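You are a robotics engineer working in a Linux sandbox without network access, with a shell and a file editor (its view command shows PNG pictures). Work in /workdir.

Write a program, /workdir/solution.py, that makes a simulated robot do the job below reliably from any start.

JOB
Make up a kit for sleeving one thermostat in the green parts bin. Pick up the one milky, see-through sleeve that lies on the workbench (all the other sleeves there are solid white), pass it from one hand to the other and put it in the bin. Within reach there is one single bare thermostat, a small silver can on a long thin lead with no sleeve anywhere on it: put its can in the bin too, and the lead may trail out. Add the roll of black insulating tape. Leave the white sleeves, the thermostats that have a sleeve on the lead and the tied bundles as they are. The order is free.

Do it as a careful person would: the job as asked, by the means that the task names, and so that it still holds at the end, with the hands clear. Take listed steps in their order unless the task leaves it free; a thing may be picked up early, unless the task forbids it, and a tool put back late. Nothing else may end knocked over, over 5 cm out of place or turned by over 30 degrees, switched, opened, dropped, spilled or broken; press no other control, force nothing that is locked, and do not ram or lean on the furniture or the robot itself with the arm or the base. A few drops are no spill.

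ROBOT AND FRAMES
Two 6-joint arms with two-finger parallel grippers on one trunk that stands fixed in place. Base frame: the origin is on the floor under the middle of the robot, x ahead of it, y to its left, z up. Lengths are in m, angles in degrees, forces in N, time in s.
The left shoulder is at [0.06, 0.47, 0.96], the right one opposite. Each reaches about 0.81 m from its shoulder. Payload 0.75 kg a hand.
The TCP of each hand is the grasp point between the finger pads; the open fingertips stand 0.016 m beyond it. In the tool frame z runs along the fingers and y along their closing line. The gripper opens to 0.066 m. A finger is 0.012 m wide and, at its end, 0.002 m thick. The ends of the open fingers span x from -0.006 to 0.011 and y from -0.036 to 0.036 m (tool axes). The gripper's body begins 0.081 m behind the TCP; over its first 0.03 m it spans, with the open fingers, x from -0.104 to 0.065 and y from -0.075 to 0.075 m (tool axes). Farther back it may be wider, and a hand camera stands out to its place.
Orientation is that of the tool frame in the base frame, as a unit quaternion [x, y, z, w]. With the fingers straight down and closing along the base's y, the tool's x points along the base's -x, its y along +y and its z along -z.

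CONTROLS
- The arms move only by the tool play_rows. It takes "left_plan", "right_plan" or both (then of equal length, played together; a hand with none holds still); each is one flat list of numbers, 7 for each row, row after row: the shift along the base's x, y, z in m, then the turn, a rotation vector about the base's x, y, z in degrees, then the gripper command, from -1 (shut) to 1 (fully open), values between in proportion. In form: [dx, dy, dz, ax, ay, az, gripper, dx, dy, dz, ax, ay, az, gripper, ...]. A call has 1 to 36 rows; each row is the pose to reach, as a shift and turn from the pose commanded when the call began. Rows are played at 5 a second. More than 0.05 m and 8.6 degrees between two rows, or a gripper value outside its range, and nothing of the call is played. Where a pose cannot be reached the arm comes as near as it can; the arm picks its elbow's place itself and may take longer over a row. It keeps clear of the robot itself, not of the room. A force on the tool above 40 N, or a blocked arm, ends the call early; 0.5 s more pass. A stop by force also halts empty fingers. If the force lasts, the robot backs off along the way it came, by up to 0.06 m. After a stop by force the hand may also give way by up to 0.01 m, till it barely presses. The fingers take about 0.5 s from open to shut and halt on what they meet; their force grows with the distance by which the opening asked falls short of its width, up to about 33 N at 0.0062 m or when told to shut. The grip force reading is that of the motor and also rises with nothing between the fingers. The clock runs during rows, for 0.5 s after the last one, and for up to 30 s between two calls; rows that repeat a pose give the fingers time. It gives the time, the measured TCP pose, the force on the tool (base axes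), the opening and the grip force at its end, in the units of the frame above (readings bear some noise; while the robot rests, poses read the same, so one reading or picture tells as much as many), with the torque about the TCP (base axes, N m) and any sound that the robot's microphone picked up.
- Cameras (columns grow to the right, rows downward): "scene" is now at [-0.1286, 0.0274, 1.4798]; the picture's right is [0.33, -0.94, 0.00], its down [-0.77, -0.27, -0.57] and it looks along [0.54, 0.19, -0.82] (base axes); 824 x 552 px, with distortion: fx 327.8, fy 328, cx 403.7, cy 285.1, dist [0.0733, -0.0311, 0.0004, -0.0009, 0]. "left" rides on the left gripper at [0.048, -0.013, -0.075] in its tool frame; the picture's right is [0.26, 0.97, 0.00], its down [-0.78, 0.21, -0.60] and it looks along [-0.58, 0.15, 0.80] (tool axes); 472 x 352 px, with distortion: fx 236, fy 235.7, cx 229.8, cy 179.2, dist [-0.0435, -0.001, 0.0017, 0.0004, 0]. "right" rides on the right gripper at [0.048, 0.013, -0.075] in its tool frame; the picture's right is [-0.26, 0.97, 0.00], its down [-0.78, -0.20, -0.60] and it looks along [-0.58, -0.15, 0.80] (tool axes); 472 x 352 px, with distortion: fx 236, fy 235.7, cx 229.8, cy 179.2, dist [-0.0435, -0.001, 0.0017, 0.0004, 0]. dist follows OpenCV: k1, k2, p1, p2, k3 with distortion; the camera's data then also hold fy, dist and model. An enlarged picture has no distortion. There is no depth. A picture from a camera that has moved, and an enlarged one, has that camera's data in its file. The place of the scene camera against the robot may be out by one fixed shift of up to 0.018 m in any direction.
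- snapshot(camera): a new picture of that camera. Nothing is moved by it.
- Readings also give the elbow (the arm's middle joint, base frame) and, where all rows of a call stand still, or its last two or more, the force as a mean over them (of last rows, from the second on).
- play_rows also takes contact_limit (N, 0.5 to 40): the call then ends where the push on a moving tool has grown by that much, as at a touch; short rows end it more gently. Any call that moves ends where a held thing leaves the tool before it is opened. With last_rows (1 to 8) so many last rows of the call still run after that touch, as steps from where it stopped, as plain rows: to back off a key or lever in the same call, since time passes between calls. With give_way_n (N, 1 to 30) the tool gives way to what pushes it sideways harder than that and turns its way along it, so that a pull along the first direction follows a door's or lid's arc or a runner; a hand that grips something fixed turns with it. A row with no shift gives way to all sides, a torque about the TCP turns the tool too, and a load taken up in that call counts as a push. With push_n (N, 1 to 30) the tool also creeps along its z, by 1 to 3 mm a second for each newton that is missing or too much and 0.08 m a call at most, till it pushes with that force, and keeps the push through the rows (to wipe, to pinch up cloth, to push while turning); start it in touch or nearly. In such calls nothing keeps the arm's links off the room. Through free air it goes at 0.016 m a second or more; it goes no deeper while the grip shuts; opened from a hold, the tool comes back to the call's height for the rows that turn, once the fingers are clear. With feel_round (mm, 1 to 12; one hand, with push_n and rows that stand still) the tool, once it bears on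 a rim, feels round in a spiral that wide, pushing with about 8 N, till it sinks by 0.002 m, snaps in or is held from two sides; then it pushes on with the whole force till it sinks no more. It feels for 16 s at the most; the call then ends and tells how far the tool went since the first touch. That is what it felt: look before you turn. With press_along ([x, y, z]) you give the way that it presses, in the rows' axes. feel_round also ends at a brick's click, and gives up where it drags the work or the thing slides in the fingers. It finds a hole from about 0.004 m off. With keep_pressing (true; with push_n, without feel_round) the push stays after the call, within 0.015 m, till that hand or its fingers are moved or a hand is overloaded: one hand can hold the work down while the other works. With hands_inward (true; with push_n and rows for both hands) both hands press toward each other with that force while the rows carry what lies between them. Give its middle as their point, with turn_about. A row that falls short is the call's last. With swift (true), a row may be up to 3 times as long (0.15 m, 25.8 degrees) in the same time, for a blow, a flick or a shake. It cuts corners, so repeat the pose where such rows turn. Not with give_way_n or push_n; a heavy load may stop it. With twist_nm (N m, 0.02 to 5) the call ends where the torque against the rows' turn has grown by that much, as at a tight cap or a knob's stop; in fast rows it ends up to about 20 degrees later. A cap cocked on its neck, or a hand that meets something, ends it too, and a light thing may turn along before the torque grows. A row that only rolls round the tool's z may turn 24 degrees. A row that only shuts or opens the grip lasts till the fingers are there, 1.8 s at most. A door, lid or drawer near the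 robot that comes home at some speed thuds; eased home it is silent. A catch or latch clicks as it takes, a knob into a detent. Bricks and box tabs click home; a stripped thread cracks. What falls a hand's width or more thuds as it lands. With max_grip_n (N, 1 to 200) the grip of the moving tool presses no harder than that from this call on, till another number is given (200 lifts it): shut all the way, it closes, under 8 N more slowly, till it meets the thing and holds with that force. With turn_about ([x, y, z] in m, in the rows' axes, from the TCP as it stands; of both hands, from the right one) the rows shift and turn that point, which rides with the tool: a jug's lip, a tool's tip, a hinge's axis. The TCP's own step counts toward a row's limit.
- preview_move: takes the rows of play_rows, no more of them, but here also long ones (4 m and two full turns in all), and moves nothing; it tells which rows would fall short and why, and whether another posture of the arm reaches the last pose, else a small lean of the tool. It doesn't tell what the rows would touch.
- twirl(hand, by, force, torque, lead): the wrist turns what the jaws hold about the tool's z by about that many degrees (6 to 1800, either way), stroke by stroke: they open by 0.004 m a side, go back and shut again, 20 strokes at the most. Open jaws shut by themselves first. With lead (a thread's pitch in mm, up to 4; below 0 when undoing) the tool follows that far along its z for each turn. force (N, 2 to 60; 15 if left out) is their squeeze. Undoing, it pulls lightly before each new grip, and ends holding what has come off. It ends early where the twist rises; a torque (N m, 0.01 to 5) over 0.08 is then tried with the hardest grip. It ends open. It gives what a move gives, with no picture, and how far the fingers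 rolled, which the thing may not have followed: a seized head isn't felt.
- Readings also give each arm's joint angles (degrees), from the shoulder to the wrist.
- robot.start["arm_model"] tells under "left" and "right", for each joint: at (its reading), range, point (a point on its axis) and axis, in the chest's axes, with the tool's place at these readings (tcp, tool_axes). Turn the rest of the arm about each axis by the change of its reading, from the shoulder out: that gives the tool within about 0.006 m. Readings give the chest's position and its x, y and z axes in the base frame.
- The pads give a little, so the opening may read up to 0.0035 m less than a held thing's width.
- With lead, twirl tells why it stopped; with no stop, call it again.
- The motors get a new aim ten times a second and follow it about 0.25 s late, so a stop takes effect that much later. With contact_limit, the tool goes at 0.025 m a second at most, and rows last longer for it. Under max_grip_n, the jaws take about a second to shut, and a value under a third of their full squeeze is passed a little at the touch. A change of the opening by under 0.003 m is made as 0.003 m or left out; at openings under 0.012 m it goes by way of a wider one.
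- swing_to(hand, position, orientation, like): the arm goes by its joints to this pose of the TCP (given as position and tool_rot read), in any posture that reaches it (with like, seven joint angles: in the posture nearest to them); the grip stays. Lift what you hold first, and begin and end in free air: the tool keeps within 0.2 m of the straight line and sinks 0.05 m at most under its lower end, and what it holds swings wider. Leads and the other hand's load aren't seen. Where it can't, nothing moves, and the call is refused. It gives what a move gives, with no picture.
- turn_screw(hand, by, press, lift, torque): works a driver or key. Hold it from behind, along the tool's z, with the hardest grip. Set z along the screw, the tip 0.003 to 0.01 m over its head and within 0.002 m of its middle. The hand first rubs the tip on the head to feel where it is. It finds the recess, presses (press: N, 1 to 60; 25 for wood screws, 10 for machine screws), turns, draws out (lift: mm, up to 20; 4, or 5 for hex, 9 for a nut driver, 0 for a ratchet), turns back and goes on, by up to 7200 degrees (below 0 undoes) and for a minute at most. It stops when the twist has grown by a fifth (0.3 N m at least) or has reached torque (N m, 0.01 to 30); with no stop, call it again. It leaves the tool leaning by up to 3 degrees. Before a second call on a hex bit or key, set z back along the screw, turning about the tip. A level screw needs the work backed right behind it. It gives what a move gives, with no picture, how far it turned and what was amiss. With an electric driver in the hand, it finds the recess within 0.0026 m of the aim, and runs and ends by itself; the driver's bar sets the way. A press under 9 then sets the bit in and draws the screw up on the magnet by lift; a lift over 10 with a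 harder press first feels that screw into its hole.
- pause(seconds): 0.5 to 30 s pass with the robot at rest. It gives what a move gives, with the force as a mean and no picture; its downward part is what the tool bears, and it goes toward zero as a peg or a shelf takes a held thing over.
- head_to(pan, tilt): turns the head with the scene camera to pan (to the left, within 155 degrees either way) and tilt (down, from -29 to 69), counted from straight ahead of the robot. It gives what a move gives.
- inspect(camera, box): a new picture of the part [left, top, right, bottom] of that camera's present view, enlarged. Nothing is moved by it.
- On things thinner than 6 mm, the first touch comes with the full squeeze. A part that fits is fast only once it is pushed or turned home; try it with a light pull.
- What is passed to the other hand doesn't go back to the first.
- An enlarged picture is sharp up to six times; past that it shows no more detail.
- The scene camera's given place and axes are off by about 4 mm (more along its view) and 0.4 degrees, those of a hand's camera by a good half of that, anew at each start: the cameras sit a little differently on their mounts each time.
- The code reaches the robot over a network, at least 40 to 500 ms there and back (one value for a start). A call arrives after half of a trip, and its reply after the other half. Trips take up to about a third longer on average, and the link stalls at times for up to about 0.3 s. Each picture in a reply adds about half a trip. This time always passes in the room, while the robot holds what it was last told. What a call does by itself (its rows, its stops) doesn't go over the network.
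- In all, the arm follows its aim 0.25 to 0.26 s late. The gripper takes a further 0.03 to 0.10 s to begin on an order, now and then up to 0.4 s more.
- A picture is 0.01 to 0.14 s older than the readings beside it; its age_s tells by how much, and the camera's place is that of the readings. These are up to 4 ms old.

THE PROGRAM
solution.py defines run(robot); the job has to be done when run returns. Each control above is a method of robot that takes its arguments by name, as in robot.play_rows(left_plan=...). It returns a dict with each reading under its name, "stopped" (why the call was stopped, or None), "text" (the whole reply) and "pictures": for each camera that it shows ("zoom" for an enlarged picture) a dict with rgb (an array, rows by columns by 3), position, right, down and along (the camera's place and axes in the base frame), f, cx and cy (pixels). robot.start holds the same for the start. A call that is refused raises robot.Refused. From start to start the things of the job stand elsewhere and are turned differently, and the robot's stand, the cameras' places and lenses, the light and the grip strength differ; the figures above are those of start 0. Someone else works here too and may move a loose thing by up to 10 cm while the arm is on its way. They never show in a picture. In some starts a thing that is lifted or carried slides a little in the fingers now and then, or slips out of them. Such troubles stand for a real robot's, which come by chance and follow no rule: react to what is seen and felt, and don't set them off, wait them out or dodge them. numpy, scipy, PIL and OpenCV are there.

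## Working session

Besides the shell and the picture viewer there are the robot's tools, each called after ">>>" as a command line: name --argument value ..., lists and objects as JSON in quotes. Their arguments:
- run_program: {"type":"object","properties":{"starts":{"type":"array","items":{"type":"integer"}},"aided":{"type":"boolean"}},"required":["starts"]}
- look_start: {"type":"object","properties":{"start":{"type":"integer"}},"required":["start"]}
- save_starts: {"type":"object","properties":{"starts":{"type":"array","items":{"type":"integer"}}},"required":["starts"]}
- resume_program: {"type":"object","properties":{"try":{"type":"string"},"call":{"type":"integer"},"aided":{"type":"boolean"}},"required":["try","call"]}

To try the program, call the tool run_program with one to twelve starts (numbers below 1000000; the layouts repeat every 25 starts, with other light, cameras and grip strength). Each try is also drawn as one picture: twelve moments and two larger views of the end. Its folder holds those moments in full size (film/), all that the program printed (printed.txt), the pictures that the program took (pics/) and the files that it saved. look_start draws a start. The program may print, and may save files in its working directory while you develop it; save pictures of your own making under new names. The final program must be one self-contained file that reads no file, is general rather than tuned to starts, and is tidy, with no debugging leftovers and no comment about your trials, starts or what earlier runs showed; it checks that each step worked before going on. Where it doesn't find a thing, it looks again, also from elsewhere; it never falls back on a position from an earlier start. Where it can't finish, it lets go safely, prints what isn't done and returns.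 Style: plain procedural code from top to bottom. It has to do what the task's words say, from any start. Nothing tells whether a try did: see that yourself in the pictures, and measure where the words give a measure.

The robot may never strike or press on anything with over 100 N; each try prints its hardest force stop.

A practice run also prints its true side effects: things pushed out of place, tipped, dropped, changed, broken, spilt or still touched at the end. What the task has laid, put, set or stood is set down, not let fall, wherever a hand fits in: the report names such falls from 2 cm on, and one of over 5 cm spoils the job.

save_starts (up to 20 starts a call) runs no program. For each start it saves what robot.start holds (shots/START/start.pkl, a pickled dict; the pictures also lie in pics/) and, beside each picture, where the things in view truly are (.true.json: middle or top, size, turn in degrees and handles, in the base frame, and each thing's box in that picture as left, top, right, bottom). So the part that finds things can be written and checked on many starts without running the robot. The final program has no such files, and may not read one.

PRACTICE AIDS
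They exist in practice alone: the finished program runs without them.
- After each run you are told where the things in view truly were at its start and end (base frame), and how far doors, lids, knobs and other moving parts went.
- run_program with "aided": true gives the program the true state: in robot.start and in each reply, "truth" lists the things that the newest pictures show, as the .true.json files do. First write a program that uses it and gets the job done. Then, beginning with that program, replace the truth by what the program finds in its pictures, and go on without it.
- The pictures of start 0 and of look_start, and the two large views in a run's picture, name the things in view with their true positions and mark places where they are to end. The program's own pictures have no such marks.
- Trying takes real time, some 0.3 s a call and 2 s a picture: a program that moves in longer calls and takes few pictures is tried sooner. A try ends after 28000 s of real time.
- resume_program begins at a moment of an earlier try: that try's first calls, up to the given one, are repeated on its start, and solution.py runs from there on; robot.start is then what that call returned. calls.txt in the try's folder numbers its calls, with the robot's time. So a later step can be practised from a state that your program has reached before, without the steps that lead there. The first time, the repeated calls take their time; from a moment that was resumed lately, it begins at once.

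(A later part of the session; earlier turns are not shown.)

View /workdir/view/g0.png

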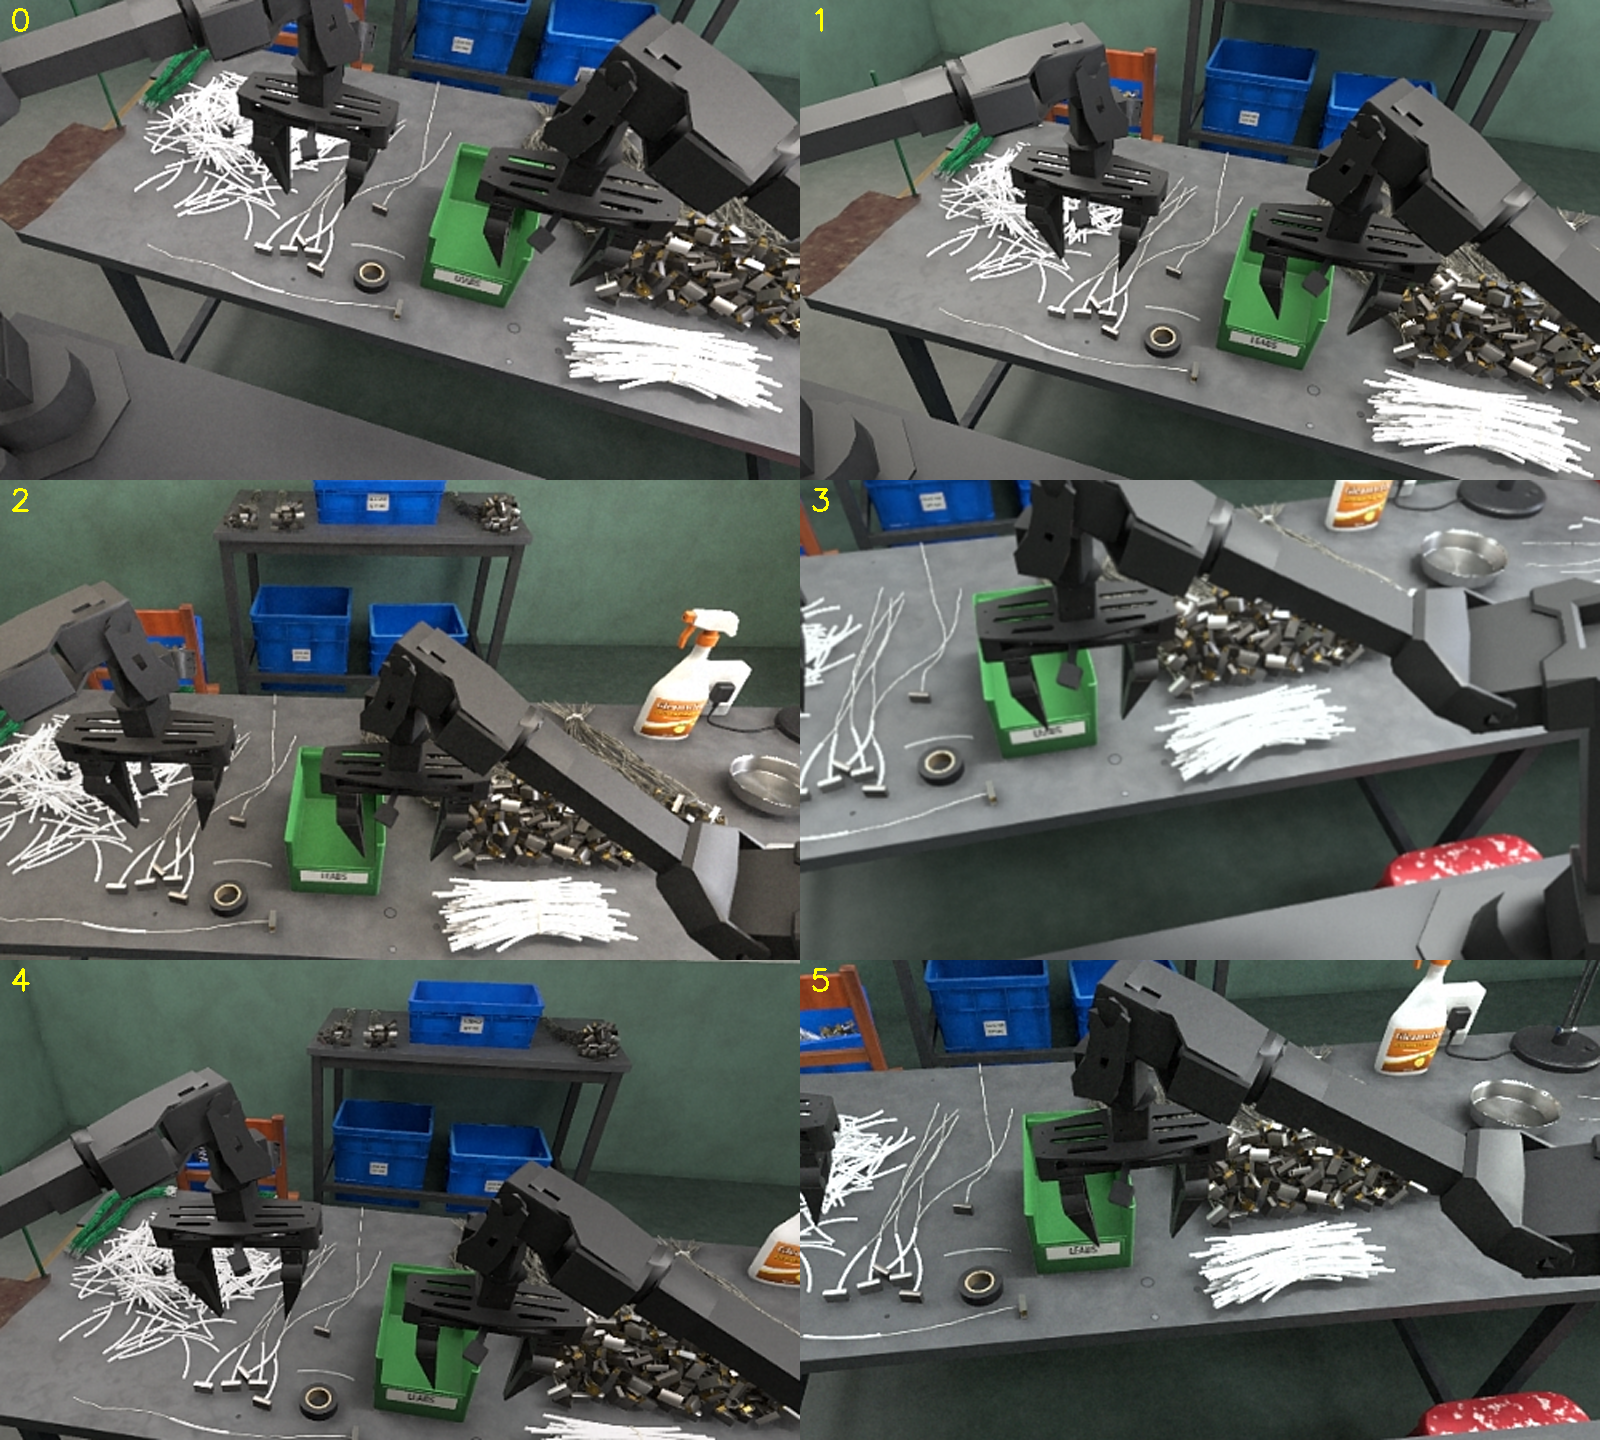

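```bash
cd /workdir; cat > solution.py <<'EOF'
import numpy as np, pickle
from scipy.spatial.transform import Rotation as Rot

def run(robot):
    log=[]
    def keep(tag,r):
        log.append((tag,r)); print('##',tag); print(r['text']); 
        return r
    keep('start',robot.start)
    print([k for k in robot.start])
    print(robot.start.get('truth'))
    keep('z grip',robot.inspect(camera='scene',box=[330,90,480,220]))
    keep('z grip r',robot.inspect(camera='scene',box=[480,140,660,280]))
    rows=[];rows2=[]
    for i in range(1,9):
        rows+= [-0.005*i,0.04*i,0,0,0,0,1]
        rows2+=[-0.005*i,-0.04*i,0,0,0,0,1]
    keep('move',robot.play_rows(left_plan=rows,right_plan=rows2))
    keep('scene',robot.snapshot(camera='scene'))
    keep('z1',robot.inspect(camera='scene',box=[340,150,550,290]))
    keep('z2',robot.inspect(camera='scene',box=[380,190,490,270]))
    keep('z3',robot.inspect(camera='scene',box=[440,160,560,280]))
    keep('z4',robot.inspect(camera='left',box=[100,50,350,250]))
    pickle.dump(log,open('log.pkl','wb'))
EOF
```

```text
(no output)
```

>>> run_program --starts '[0]' --aided true

```text
start 0: the program ran to its end; ended at 4 s after 8 calls; force stops 0; side effects: none; picture: runs/003_start0/film.png
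truly, at the start (base frame, m): milky sleeve middle [0.524, 0.14, 0.782], turned -90.0 degrees; green parts bin middle [0.58, -0.02, 0.842], turned -90.0 degrees; thermostat middle [0.617, 0.164, 0.789], turned -104.0 degrees; insulating tape middle [0.456, 0.133, 0.789], turned -114.0 degrees; half-sleeved thermostat middle [0.402, 0.071, 0.789], turned 4.0 degrees; sleeved thermostat middle [0.438, 0.227, 0.789], turned -102.0 degrees; lead wire middle [0.39, 0.303, 0.782]; half-fitted sleeve middle [0.382, 0.313, 0.782], turned 84.0 degrees; sleeved thermostat middle [0.472, 0.243, 0.789], turned -82.0 degrees; sleeved thermostat middle [0.463, 0.286, 0.789], turned -76.0 degrees; fitted sleeve middle [0.491, 0.225, 0.785], turned 5.0 degrees; sleeved thermostat middle [0.489, 0.272, 0.789], turned -130.0 degrees; sleeved thermostat middle [0.451, 0.33, 0.789], turned -90.0 degrees; fitted sleeve middle [0.526, 0.253, 0.785], turned 12.0 degrees; fitted sleeve middle [0.537, 0.248, 0.788], turned -20.0 degrees; fitted sleeve middle [0.517, 0.29, 0.785], turned 0.0 degrees
truly, at the end (base frame, m): milky sleeve middle [0.524, 0.14, 0.782], turned -90.0 degrees; green parts bin middle [0.58, -0.02, 0.842], turned -90.0 degrees; thermostat middle [0.617, 0.164, 0.789], turned -104.0 degrees; insulating tape middle [0.456, 0.133, 0.789], turned -114.0 degrees; wide sleeve bundle middle [0.428, -0.328, 0.809], turned -90.0 degrees; half-fitted sleeve middle [0.382, 0.313, 0.782], turned 84.0 degrees; lead wire middle [0.39, 0.303, 0.782]; sleeved thermostat middle [0.451, 0.33, 0.789], turned -90.0 degrees; sleeve middle [0.52, 0.483, 0.782], turned -44.0 degrees; sleeve middle [0.524, 0.462, 0.782], turned 132.0 degrees; sleeve middle [0.518, 0.389, 0.782],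 turned -157.0 degrees; sleeved thermostat middle [0.463, 0.286, 0.789], turned -76.0 degrees; sleeve middle [0.547, 0.482, 0.784], turned -40.0 degrees; sleeve middle [0.547, 0.518, 0.782], turned 168.0 degrees; fitted sleeve middle [0.504, 0.322, 0.785], turned -13.0 degrees; sleeve middle [0.556, 0.482, 0.782], turned -45.0 degrees
', 'centre': [0.382, 0.313, 0.782], 'size': [0.1, 0.008, 0.005], 'yaw': 84.0, 'tilt': 0, 'foot_top_z': [0.78, 0.785]}, {'name': 'sleeved thermostat', 'centre': [0.472, 0.243, 0.789], 'size': [0.03, 0.009, 0.018], 'yaw': -82.0, 'tilt': 0, 'foot_top_z': [0.78, 0.798]}, {'name': 'sleeved thermostat', 'centre': [0.463, 0.286, 0.789], 'size': [0.03, 0.009, 0.018], 'yaw': -76.0, 'tilt': 0, 'foot_top_z': [0.78, 0.798]}, {'name': 'fitted sleeve', 'centre': [0.491, 0.225, 0.785], 'size': [0.099, 0.012, 0.005], 'yaw': 5.0, 'tilt': 163, 'foot_top_z': [0.778, 0.792]}, {'name': 'sleeved thermostat', 'centre': [0.489, 0.272, 0.789], 'size': [0.03, 0.009, 0.018], 'yaw': -130.0, 'tilt': 0, 'foot_top_z': [0.78, 0.798]}, {'name': 'sleeved thermostat', 'centre': [0.451, 0.33, 0.789], 'size': [0.03, 0.009, 0.018], 'yaw': -90.0, 'tilt': 0, 'foot_top_z': [0.78, 0.798]}, {'name': 'fitted sleeve', 'centre': [0.526, 0.253, 0.785], 'size': [0.1, 0.007, 0.005], 'yaw': 12.0, 'tilt': 134, 'foot_top_z': [0.778, 0.792]}, {'name': 'fitted sleeve', 'centre': [0.537, 0.248, 0.788], 'size': [0.098, 0.014, 0.005], 'yaw': -20.0, 'tilt': 170, 'foot_top_z': [0.782, 0.794]}, {'name': 'fitted sleeve', 'centre': [0.517, 0.29, 0.785], 'size': [0.1, 0.009, 0.005], 'yaw': 0.0, 'tilt': 31, 'foot_top_z': [0.778, 0.792]}]
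## z grip
4.35 times; it has an f, cx and cy of its own
## z grip r
3.99 times; it has an f, cx and cy of its own
## move
clock: 2.7
left_position: [0.2732, 0.4911, 1.0933]
left_tool_rot: [0.002, 1.0, -0.002, -0.003]
left_ft_force: [11.3, 0.7, 7.0]
left_torque: [0.06, -0.39, 0.03]
left_opening: 0.066
left_grip_force: 0.0
left_joint angles: [-5.7, -26.7, 0.0, 109.3, 0.1, 97.9, -6.0]
left_elbow: [-0.021, 0.462, 1.2549]
right_position: [0.2419, -0.3941, 1.098]
right_tool_rot: [-0.003, 1.0, 0.003, -0.004]
right_ft_force: [9.5, 3.8, 5.9]
right_torque: [0.13, -0.41, -0.03]
right_opening: 0.066
right_grip_force: 0.1
right_joint angles: [22.1, -29.9, 0.0, 110.7, 0.6, 99.5, 21.9]
right_elbow: [-0.0308, -0.5069, 1.2499]
left joints allow a turn about the tool's z of: [160.0, -180.0]
right joints allow a turn about the tool's z of: [150.0, -190.0]
chest position: [-0.0, 0.0001, 0.9601]
chest axes: [[1.0, 0.0, 0.0], [0.0, 1.0, 0.0], [0.0, 0.0, 1.0]]
head pan, tilt: [19.2, 55.1]
## scene
taken
## z1
3.96 times; it has an f, cx and cy of its own
## z2
6.91 times; it has an f, cx and cy of its own
## z3
4.63 times; it has an f, cx and cy of its own
## z4
1.71 times; it has an f, cx and cy of its own
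```

```bash
cd /workdir; ls -R runs/003_start0; cat runs/003_start0/calls.txt; cat runs/003_start0/pics/*zoom*.json
```

```text
runs/003_start0:
calls.txt
film
film.png
log.pkl
pics
printed.txt
solution.py

runs/003_start0/film:
00_0s.png
01_0s.png
02_0s.png
03_3s.png
04_3s.png
05_3s.png
06_3s.png
07_3s.png
08_3s.png
09_4s.png
10_4s.png
11_4s.png

runs/003_start0/pics:
000_left.json
000_left.png
000_right.json
000_right.png
000_scene.json
000_scene.png
001_zoom.json
001_zoom.png
002_zoom.json
002_zoom.png
004_scene.json
004_scene.png
005_zoom.json
005_zoom.png
006_zoom.json
006_zoom.png
007_zoom.json
007_zoom.png
008_zoom.json
008_zoom.png
1 0.1 s inspect
2 0.3 s inspect
3 2.7 s play_rows
4 2.8 s snapshot
5 3.0 s inspect
6 3.3 s inspect
7 3.6 s inspect
8 3.8 s inspect
{"position": [-0.1286, 0.0274, 1.4798], "right": [0.3291, -0.9443, 0.0], "down": [-0.7744, -0.2699, -0.5723], "along": [0.5404, 0.1884, -0.82], "f": 1424.7, "cx": 406.0, "cy": 830.4, "age_s": 0.024}{"position": [-0.1286, 0.0274, 1.4798], "right": [0.3291, -0.9443, 0.0], "down": [-0.7744, -0.2699, -0.5723], "along": [0.5404, 0.1884, -0.82], "f": 1306.3, "cx": -233.8, "cy": 569.2, "age_s": 0.041}{"position": [-0.1286, 0.0274, 1.4798], "right": [0.3291, -0.9443, 0.0], "down": [-0.7744, -0.2699, -0.5723], "along": [0.5404, 0.1884, -0.82], "f": 1298.3, "cx": 251.3, "cy": 529.2, "age_s": 0.052}{"position": [-0.1286, 0.0274, 1.4798], "right": [0.3291, -0.9443, 0.0], "down": [-0.7744, -0.2699, -0.5723], "along": [0.5404, 0.1884, -0.82], "f": 2266.4, "cx": 196.8, "cy": 653.1, "age_s": 0.026}{"position": [-0.1286, 0.0274, 1.4798], "right": [0.3291, -0.9443, 0.0], "down": [-0.7744, -0.2699, -0.5723], "along": [0.5404, 0.1884, -0.82], "f": 1517.5, "cx": -28.4, "cy": 572.8, "age_s": 0.051}{"position": [0.2256, 0.48, 1.1686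], "right": [-0.2547, 0.967, 0.0003], "down": [0.781, 0.2057, 0.5896], "along": [0.5701, 0.1505, -0.8076], "f": 402.4, "cx": 244.7, "cy": 228.0, "age_s": 0.035}
```

View /workdir/runs/003_start0/pics/001_zoom.png

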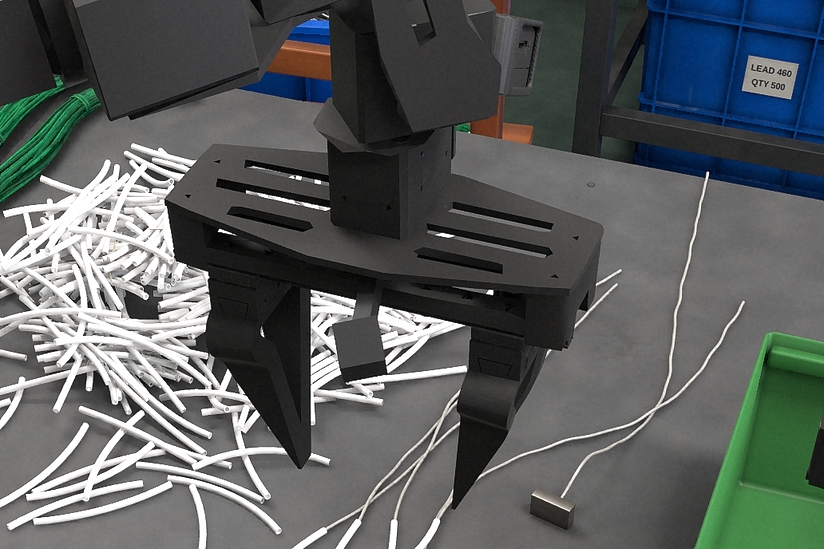

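View /workdir/runs/003_start0/pics/002_zoom.png

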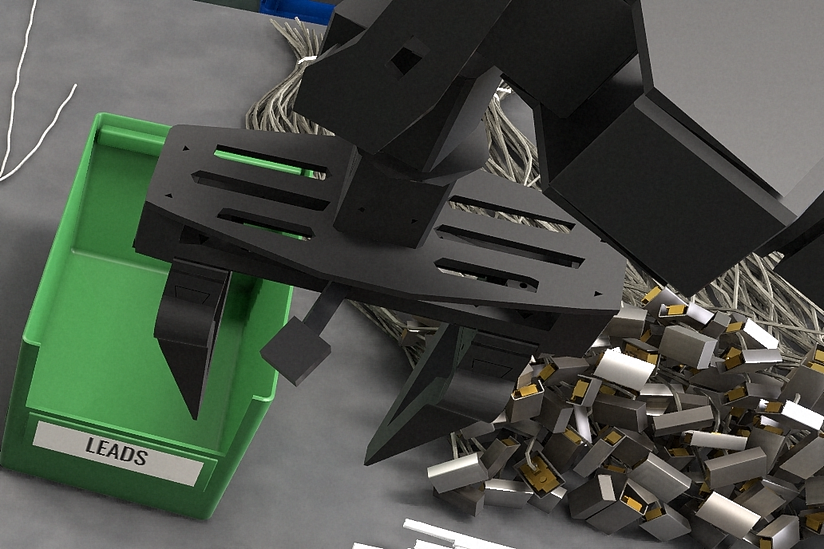

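View /workdir/runs/003_start0/pics/005_zoom.png

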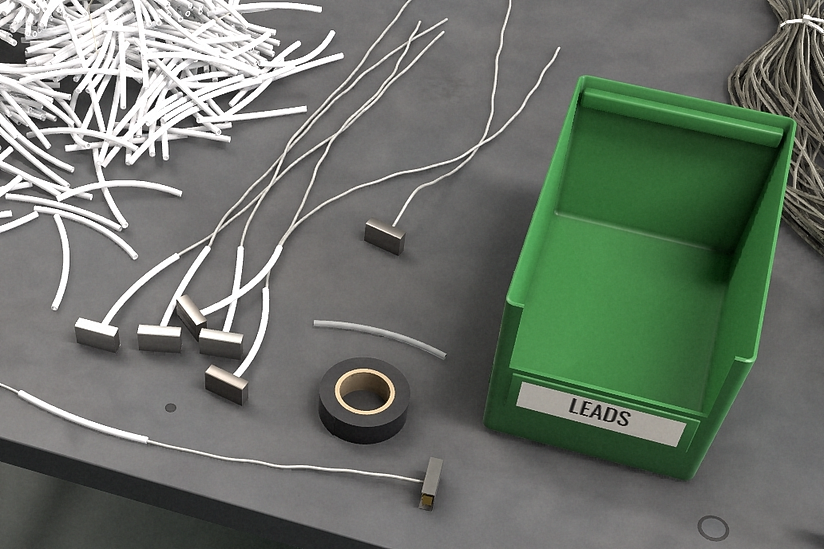

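View /workdir/runs/003_start0/pics/006_zoom.png

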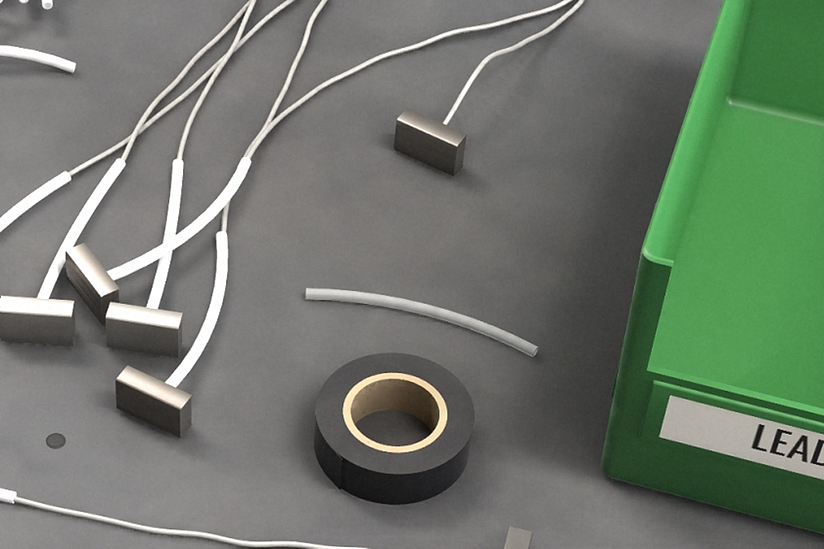

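View /workdir/runs/003_start0/pics/007_zoom.png

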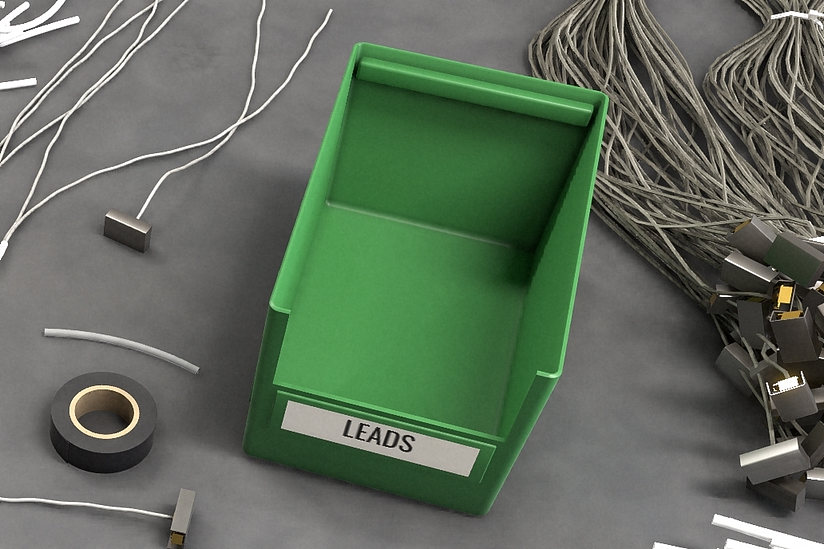

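```bash
cd /workdir; mkdir -p dev; cat > dev/base.py <<'EOF'
import numpy as np, pickle, cv2
from scipy.spatial.transform import Rotation as Rot
DOWN=np.array([[-1.,0,0],[0,1,0],[0,0,-1]])
def rv(v): return Rot.from_rotvec(np.radians(v)).as_matrix()
def pose(r,h): return np.array(r[h+'_position'],float),Rot.from_quat(r[h+'_tool_rot']).as_matrix()
LOG=[]
S={}
def keep(tag,r,show=True):
    LOG.append((tag,r))
    if 'left_position' in r: S['r']=r
    return r
def brief(r,h):
    return f"t={r['clock']} p={r[h+'_position']} F={r[h+'_ft_force']} o={r[h+'_opening']} g={r[h+'_grip_force']} q={r[h+'_joint angles']} stop={r['stopped']}"
def move(robot,h,p,R,g=1,step=0.03,astep=6,hold=1,**kw):
    p0,R0=pose(S['r'],h)
    d=np.array(p)-p0; w=np.degrees(Rot.from_matrix(R@R0.T).as_rotvec())
    n=int(max(1,np.ceil(np.linalg.norm(d)/step),np.ceil(np.linalg.norm(w)/astep)))
    rows=[list(d*i/n)+list(w*i/n)+[g] for i in list(range(1,n+1))+[n]*hold]
    r=keep('move',robot.play_rows(**{h+'_plan':[float(x) for row in rows for x in row]},**kw))
    p1,R1=pose(r,h)
    print(h,'err mm',np.round((p1-p)*1000,1),'deg',np.round(np.degrees(Rot.from_matrix(R1@R.T).as_rotvec()),1),brief(r,h))
    return r
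def lean(az,a,roll=0):
    # tool leaning by a toward azimuth az, tool -x toward az, then rolled about its z
    return rv([0,0,az])@rv([0,-a,0])@DOWN@rv([0,0,roll])
def proj(P,pic):
    P=np.atleast_2d(P)-pic['position']
    x=P@pic['right'];y=P@pic['down'];z=P@pic['along']
    x=x/z;y=y/z
    if 'dist' in pic:
        k1,k2,p1,p2,k3=pic['dist'];r2=x*x+y*y;s=1+k1*r2+k2*r2*r2+k3*r2**3
        x,y=x*s+2*p1*x*y+p2*(r2+2*x*x),y*s+p1*(r2+2*y*y)+2*p2*x*y
    return np.c_[pic['f']*x+pic['cx'],pic.get('fy',pic['f'])*y+pic['cy']]
EOF
cat dev/base.py > solution.py; cat >> solution.py <<'EOF'
def run(robot):
    keep('start',robot.start)
    move(robot,'right',[0.25,-0.4,1.1],DOWN)
    sc=robot.start['pictures']['scene']
    for roll,g in [(0,1),(0,-1),(-90,1),(-180,-1)]:
        p=np.array([0.25,0.15,1.06])
        R=lean(15,-35,roll)
        r=move(robot,'left',p,R,g=g,hold=4)
        p,R=pose(r,'left')
        c=proj(p-R[:,2]*0.1,sc)[0]
        keep('z',robot.inspect(camera='scene',box=[int(c[0]-130),int(c[1]-100),int(c[0]+130),int(c[1]+100)]))
    move(robot,'left',[0.42,0.2,0.95],lean(0,0),g=1)
    for p,R in [([0.45,0.17,0.93],lean(0,0)),([0.48,0.15,0.87],lean(0,10)),([0.52,0.14,0.83],lean(0,10)),([0.58,0.17,0.86],lean(-14,25))]:
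        move(robot,'left',p,R)
        move(robot,'left',p,R)
        keep('s',robot.snapshot(camera='left'))
    keep('z',robot.inspect(camera='left',box=[0,0,472,352]))
    keep('z',robot.inspect(camera='left',box=[150,100,320,230]))
    keep('z',robot.inspect(camera='scene',box=[340,150,550,290]))
    pickle.dump(LOG,open('log.pkl','wb'))
EOF
```

```text
(no output)
```

>>> run_program --starts '[0]'

```text
start 0: the program ran to its end; ended at 32 s after 25 calls; force stops 0; side effects: none; picture: runs/004_start0/film.png
truly, at the start (base frame, m): milky sleeve middle [0.524, 0.14, 0.782], turned -90.0 degrees; green parts bin middle [0.58, -0.02, 0.842], turned -90.0 degrees; thermostat middle [0.617, 0.164, 0.789], turned -104.0 degrees; insulating tape middle [0.456, 0.133, 0.789], turned -114.0 degrees; half-sleeved thermostat middle [0.402, 0.071, 0.789], turned 4.0 degrees; sleeved thermostat middle [0.438, 0.227, 0.789], turned -102.0 degrees; lead wire middle [0.39, 0.303, 0.782]; half-fitted sleeve middle [0.382, 0.313, 0.782], turned 84.0 degrees; sleeved thermostat middle [0.472, 0.243, 0.789], turned -82.0 degrees; sleeved thermostat middle [0.463, 0.286, 0.789], turned -76.0 degrees; fitted sleeve middle [0.491, 0.225, 0.785], turned 5.0 degrees; sleeved thermostat middle [0.489, 0.272, 0.789], turned -130.0 degrees; sleeved thermostat middle [0.451, 0.33, 0.789], turned -90.0 degrees; fitted sleeve middle [0.526, 0.253, 0.785], turned 12.0 degrees; fitted sleeve middle [0.537, 0.248, 0.788], turned -20.0 degrees; fitted sleeve middle [0.517, 0.29, 0.785], turned 0.0 degrees
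truly, at the end (base frame, m): milky sleeve middle [0.524, 0.14, 0.782], turned -90.0 degrees; green parts bin middle [0.58, -0.02, 0.842], turned -90.0 degrees; thermostat middle [0.617, 0.164, 0.789], turned -104.0 degrees; insulating tape middle [0.456, 0.133, 0.789], turned -114.0 degrees; fitted sleeve middle [0.537, 0.248, 0.788], turned -20.0 degrees; fitted sleeve middle [0.526, 0.253, 0.785], turned 12.0 degrees; fitted sleeve middle [0.491, 0.225, 0.785], turned 5.0 degrees; lead wire middle [0.67, 0.227, 0.782]; lead wire middle [0.694, 0.172, 0.783]; sleeved thermostat middle [0.472, 0.243, 0.789], turned -82.0 degrees; lead wire middle [0.672, 0.26, 0.782]; sleeved thermostat middle [0.489, 0.272, 0.789], turned -130.0 degrees; fitted sleeve middle [0.517, 0.29, 0.785], turned 0.0 degrees; lead wire middle [0.692, 0.26, 0.782]; lead wire middle [0.705, 0.253, 0.782]; sleeved thermostat middle [0.438, 0.227, 0.789], turned -102.0 degrees
right err mm [2.4 2.7 5.2] deg [ 0.6  0.2 -0.2] t=3.0 p=[0.2524, -0.3973, 1.1052] F=[9.8, 5.1, 5.2] o=0.066 g=0.0 q=[20.0, -28.3, 0.0, 108.2, 0.7, 100.1, 20.3] stop=None
left err mm [-0.6 -0.7  5.5] deg [-0.1 -1.1  0.3] t=5.9 p=[0.2494, 0.1493, 1.0655] F=[3.2, -2.5, 5.3] o=0.066 g=0.0 q=[44.4, 10.9, 0.0, 81.4, 30.1, 104.1, 62.6] stop=None
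left err mm [-0.2  0.7 -0.4] deg [0.1 0.4 0.3] t=7.8 p=[0.2498, 0.1507, 1.0596] F=[-0.8, -0.3, 4.4] o=0.0 g=26.0 q=[43.8, 11.5, 0.0, 82.3, 30.8, 104.1, 62.0] stop=None
left err mm [ 0.3  1.4 -2.2] deg [ 0.3 -0.  -0.2] t=12.9 p=[0.2503, 0.1514, 1.0578] F=[-5.0, 6.0, -2.1] o=0.0659 g=0.0 q=[44.0, 11.6, 0.0, 82.3, 30.1, 104.1, 151.6] stop=None
left err mm [ 0.   1.4 -2.1] deg [-36.6  -9.5 -54.8] t=14.8 p=[0.25, 0.1514, 1.0579] F=[-5.4, 5.3, -1.4] o=0.0 g=25.8 q=[44.0, 11.6, 0.0, 82.2, 30.1, 104.2, 175.0] stop=None
left err mm [ -0.6   0.  -10.4] deg [1.1 2.1 0. ] t=20.4 p=[0.4194, 0.2, 0.9396] F=[13.0, -10.4, 2.6] o=0.0659 g=0.1 q=[36.8, 22.1, 0.0, 82.6, 0.3, 77.7, 36.6] stop=None
left err mm [-0.8  3.2  7.5] deg [-0.6 -0.5 -0.1] t=21.6 p=[0.4492, 0.1732, 0.9375] F=[-17.1, 14.1, -4.1] o=0.0659 g=0.1 q=[37.3, 27.9, 0.0, 73.6, 0.2, 77.8, 37.1] stop=None
left err mm [-0.7  1.4 -0.6] deg [-0.1  0.1 -0.1] t=22.7 p=[0.4493, 0.1714, 0.9294] F=[-14.1, 12.4, -1.8] o=0.0659 g=0.0 q=[37.5, 29.0, 0.0, 73.3, 0.1, 77.7, 37.3] stop=None
left err mm [ 2.  -1.5  5.4] deg [-0.2 -0.2  0.2] t=24.3 p=[0.482, 0.1485, 0.8754] F=[2.5, -1.4, 6.6] o=0.0659 g=0.0 q=[39.6, 34.7, 0.0, 75.0, -7.1, 62.5, 42.7] stop=None
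left err mm [ 0.9 -1.4 -0.8] deg [-0.1 -0.4 -0.1] t=25.4 p=[0.4809, 0.1486, 0.8692] F=[2.2, -0.8, 4.4] o=0.0659 g=0.1 q=[39.8, 34.9, 0.0, 75.8, -7.5, 61.4, 42.8] stop=None
left err mm [-6.1  0.4 -4.5] deg [ 0.5  0.  -0.3] t=26.9 p=[0.5139, 0.1404, 0.8255] F=[-19.3, 14.9, 0.7] o=0.0659 g=0.0 q=[38.3, 45.0, 0.0, 66.0, -7.3, 61.6, 40.9] stop=None
left err mm [ 1.  -0.8 -0.9] deg [0.1 0.5 0.2] t=28.0 p=[0.521, 0.1392, 0.8291] F=[-19.4, 15.1, 0.5] o=0.0659 g=0.1 q=[37.8, 46.2, 0.0, 62.9, -6.6, 63.6, 40.5] stop=None
left err mm [ -1.3   1.  -23. ] deg [0.8 2.1 0.1] t=29.9 p=[0.5787, 0.171, 0.837] F=[21.0, -14.6, -5.0] o=0.0659 g=0.0 q=[32.4, 43.2, 0.0, 69.7, -10.2, 45.9, 24.1] stop=None
left err mm [1.7 0.  2. ] deg [-0.1 -0.3 -0.5] t=31.0 p=[0.5817, 0.17, 0.862] F=[20.5, -14.0, -3.2] o=0.0659 g=0.1 q=[32.4, 40.4, 0.0, 70.5, -10.5, 45.4, 23.8] stop=None
```

```bash
cd /workdir; ls runs/004_start0/pics/*.png; python3 -c "
import cv2,glob,numpy as np
fs=sorted(glob.glob('runs/004_start0/pics/*zoom.png'))
ims=[cv2.imread(f) for f in fs[:4]]
ims=[(255*(i/255.)**0.6).astype('uint8') for i in ims]
cv2.imwrite('view/a.png',np.vstack([np.hstack(ims[:2]),np.hstack(ims[2:])]))
fs=sorted(glob.glob('runs/004_start0/pics/*left.png'))[1:]
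ims=[cv2.resize(cv2.imread(f),None,fx=1.5,fy=1.5,interpolation=cv2.INTER_CUBIC) for f in fs]
cv2.imwrite('view/b.png',np.vstack([np.hstack(ims[:2]),np.hstack(ims[2:])]))
"
```

```text
runs/004_start0/pics/000_left.png
runs/004_start0/pics/000_right.png
runs/004_start0/pics/000_scene.png
runs/004_start0/pics/004_zoom.png
runs/004_start0/pics/006_zoom.png
runs/004_start0/pics/009_zoom.png
runs/004_start0/pics/011_zoom.png
runs/004_start0/pics/016_left.png
runs/004_start0/pics/020_left.png
runs/004_start0/pics/023_left.png
runs/004_start0/pics/027_left.png
runs/004_start0/pics/028_zoom.png
runs/004_start0/pics/029_zoom.png
runs/004_start0/pics/030_zoom.png
```

View /workdir/view/a.png

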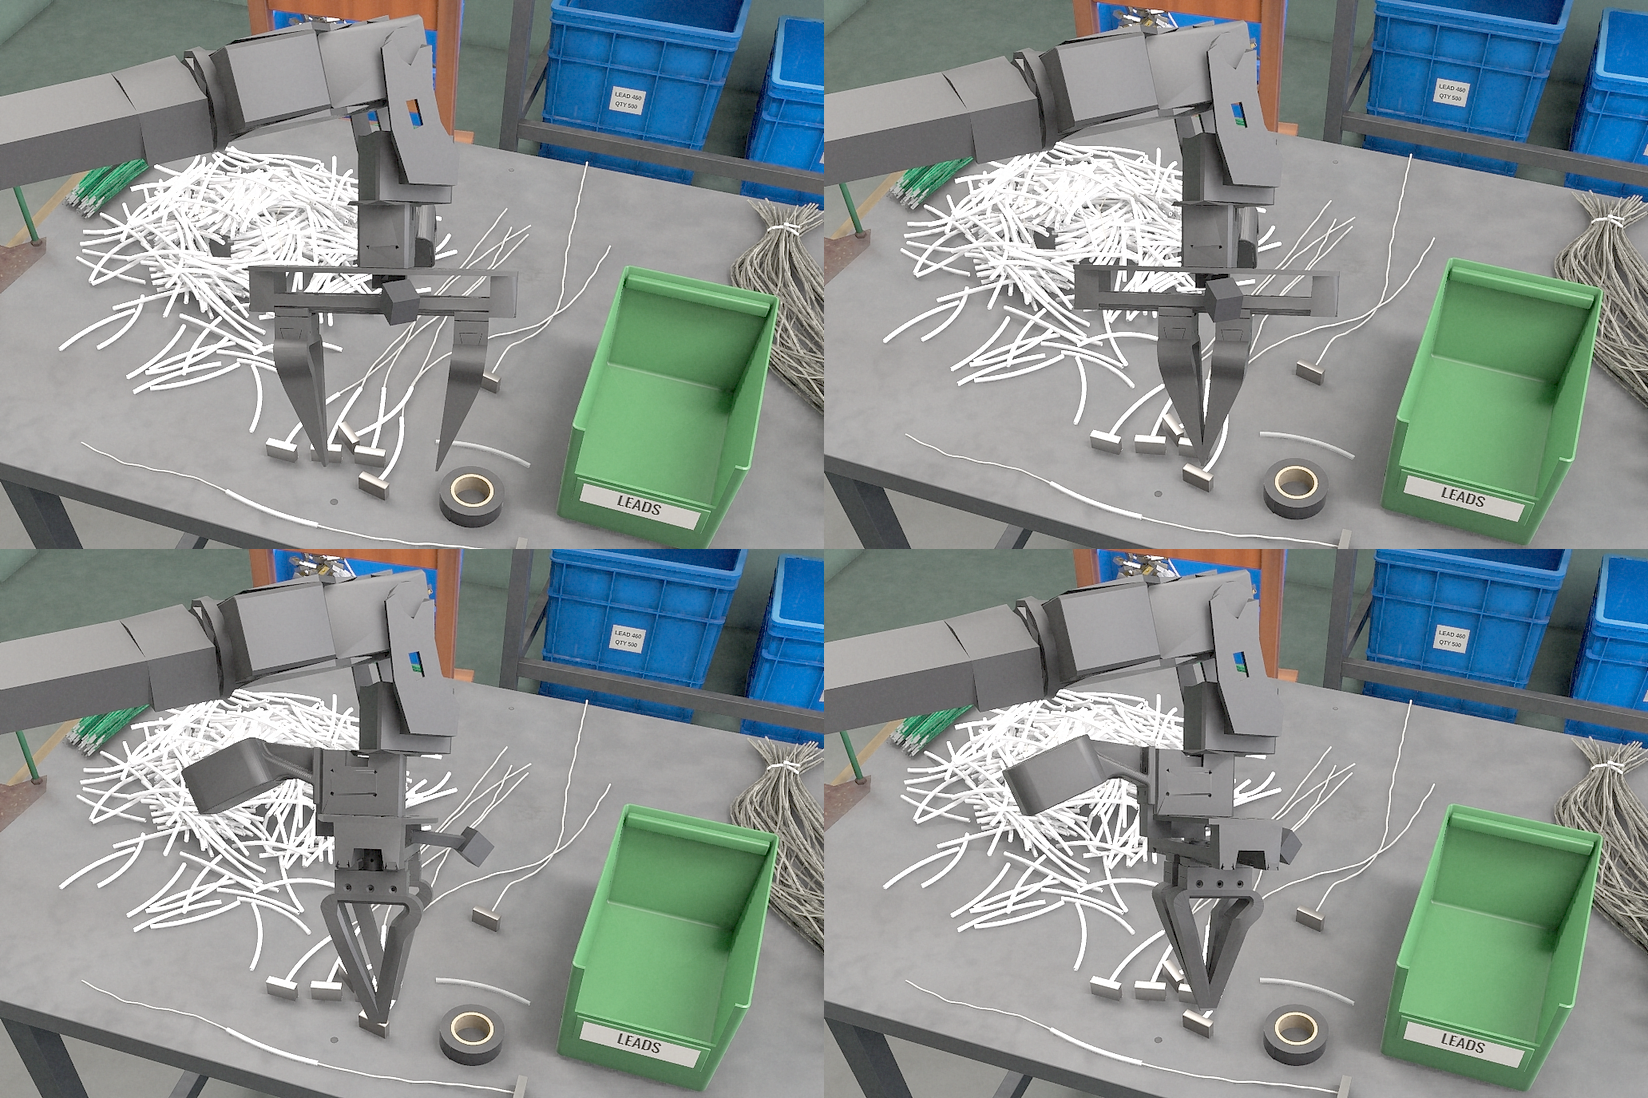

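View /workdir/view/b.png

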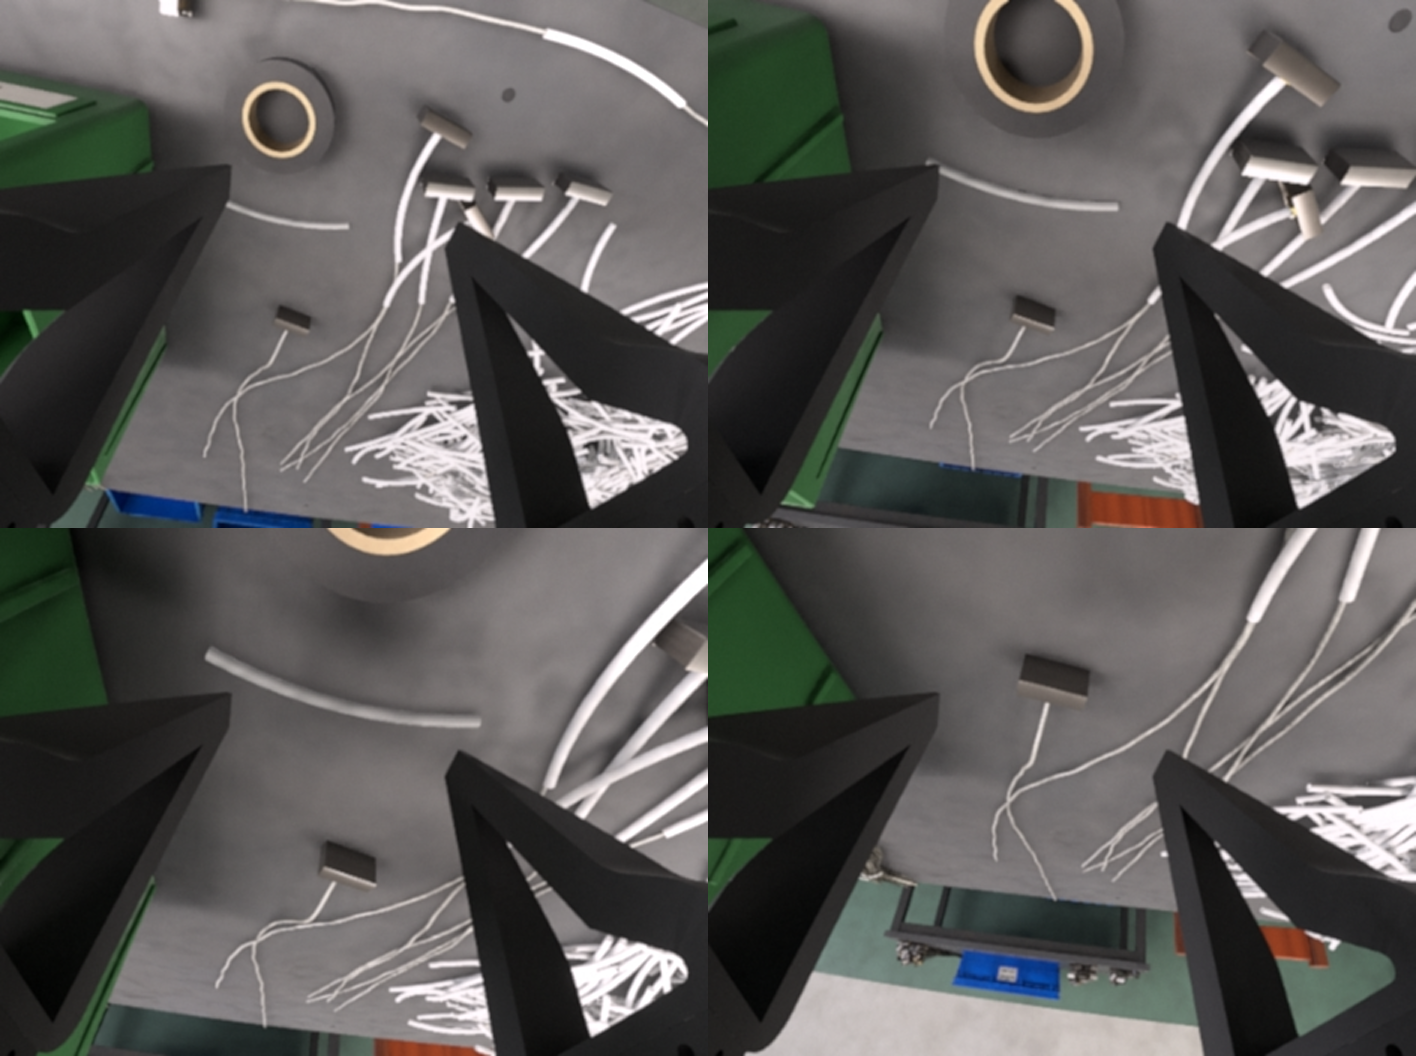

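```bash
cd /workdir; cat > dev/m1.py <<'EOF'
import sys; sys.path.insert(0,'dev')
from base import *
L=pickle.load(open('runs/004_start0/log.pkl','rb'))
out=[]
r=None
k=0
for tag,x in L:
    if 'left_position' in x: r=x
    if tag=='z' and k<4:
        pic=x['pictures']['zoom']; p,R=pose(r,'left')
        if k in (0,1,2):
            # rectify on tool plane
            n=700; s=0.0004
            u,v=np.meshgrid((np.arange(n)-n/2)*s,(np.arange(n)*s-0.24))
            P=np.stack([u*0,u,v],-1) if k<2 else np.stack([u,u*0,v],-1)
            px=proj(P.reshape(-1,3)@R.T+p,pic).reshape(n,n,2).astype('f4')
            im=cv2.remap(pic['rgb'][...,::-1],px[...,0],px[...,1],cv2.INTER_CUBIC)
            im=(255*(im/255.)**0.6).astype('uint8')
            for t in np.arange(-0.14,0.141,0.02):
                a=int(t/s+n/2); cv2.line(im,(a,0),(a,n),(0,0,255) if abs(t)<1e-6 else (0,200,255),1); cv2.putText(im,str(int(round(t*1000))),(a,12),0,0.4,(255,0,0))
            for t in np.arange(-0.24,0.041,0.02):
                a=int((t+0.24)/s); cv2.line(im,(0,a),(n,a),(0,0,255) if abs(t)<1e-6 else (0,200,255),1); cv2.putText(im,str(int(round(t*1000))),(0,a),0,0.4,(255,0,0))
            if k!=1: out.append(im)
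            print((pic['position']-p)@R)
        k+=1
cv2.imwrite('view/a.png',np.hstack(out))
EOF
python3 dev/m1.py
```

```text
[ 0.56044083 -0.02092562 -0.12188642]
[ 0.56736924 -0.01808189 -0.11279488]
[ 0.02067408  0.56797619 -0.11832517]
```

View /workdir/view/a.png

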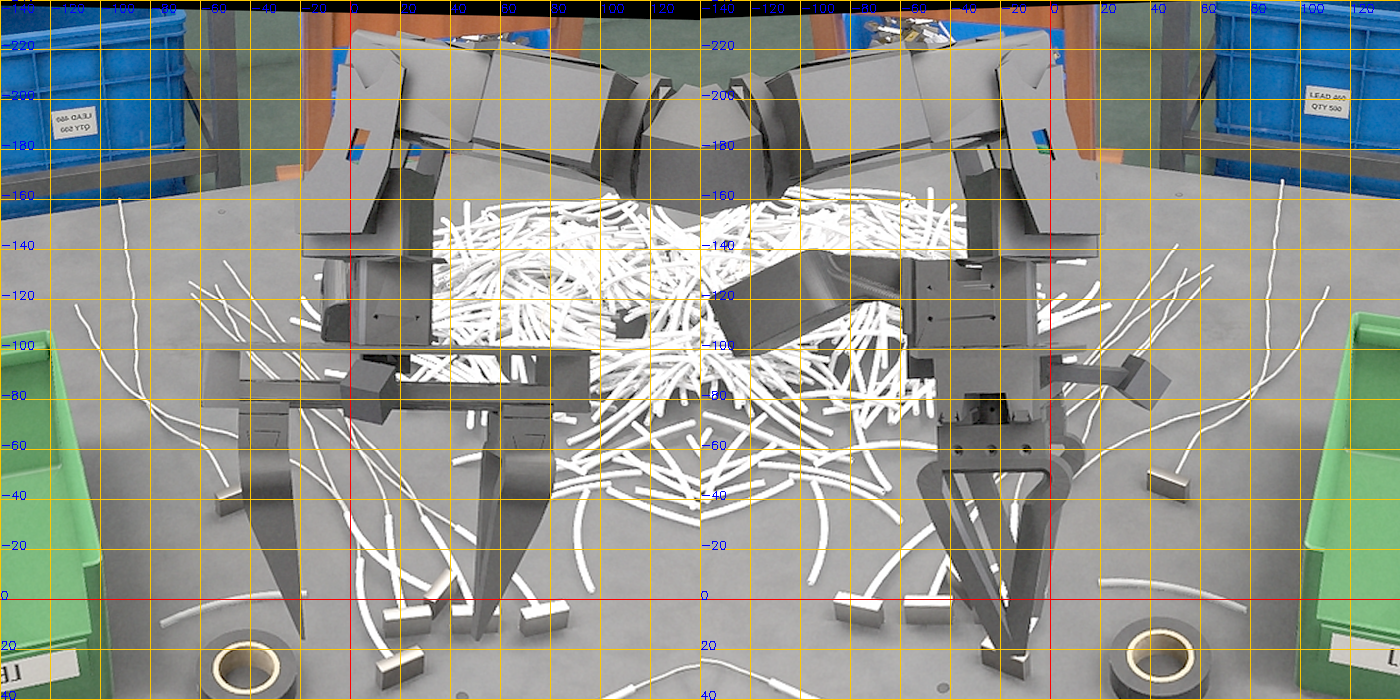

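```bash
cd /workdir; cat > dev/m2.py <<'EOF'
import sys; sys.path.insert(0,'dev')
from base import *
from scipy.optimize import least_squares
L=pickle.load(open('runs/003_start0/log.pkl','rb'))
pic=dict(L)['z3']['pictures']['zoom']
# rim corners: backleft, backright, frontleft, frontright ; bottom front left,right
px=np.array([[356,42],[610,93],[269,308],[559,376],[243,453],[487,516]])
P=np.array([[.6975,.055,.905],[.6975,-.095,.905],[.4625,.055,.905],[.4625,-.095,.905],[.4625,.055,.78],[.4625,-.095,.78]])
f=lambda d:(proj(P+d,pic)-px).ravel()
s=least_squares(f,np.zeros(3)); print(s.x,s.fun.round(1))
d=s.x
im=cv2.resize(pic['rgb'][...,::-1],None,fx=2,fy=2,interpolation=cv2.INTER_CUBIC)
def ln(a,b,c=(0,0,255)):
    u=proj(np.array([a,b])+d,pic)*2+0.5; cv2.line(im,tuple(u[0].astype(int)),tuple(u[1].astype(int)),c,1,cv2.LINE_AA)
for i,j in [(0,1),(0,2),(1,3),(2,4),(3,5),(4,5)]: ln(P[i],P[j])
ln([.4625,.055,.845],[.4625,-.095,.845],(255,0,0))
ln([.694,.052,.783],[.694,-.092,.783],(255,0,255))
ln([.694,-.092,.783],[.466,-.092,.783],(255,0,255))
for y in (.043,-.083): ln([.4625,y,.845],[.4625,y,.905],(255,255,0))
ln([.68,.052,.895],[.68,-.092,.895],(255,255,0))
cv2.imwrite('view/a.png',im[50:1070,440:1280])
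EOF
python3 dev/m2.py
```

```text
[ 0.00653008  0.01221664 -0.00325993] [ 0.8  1.8 -3.2  2.3  2.7 -4.4  0.5 -3.1 -5.2  0.7  3.9  3.8]
```

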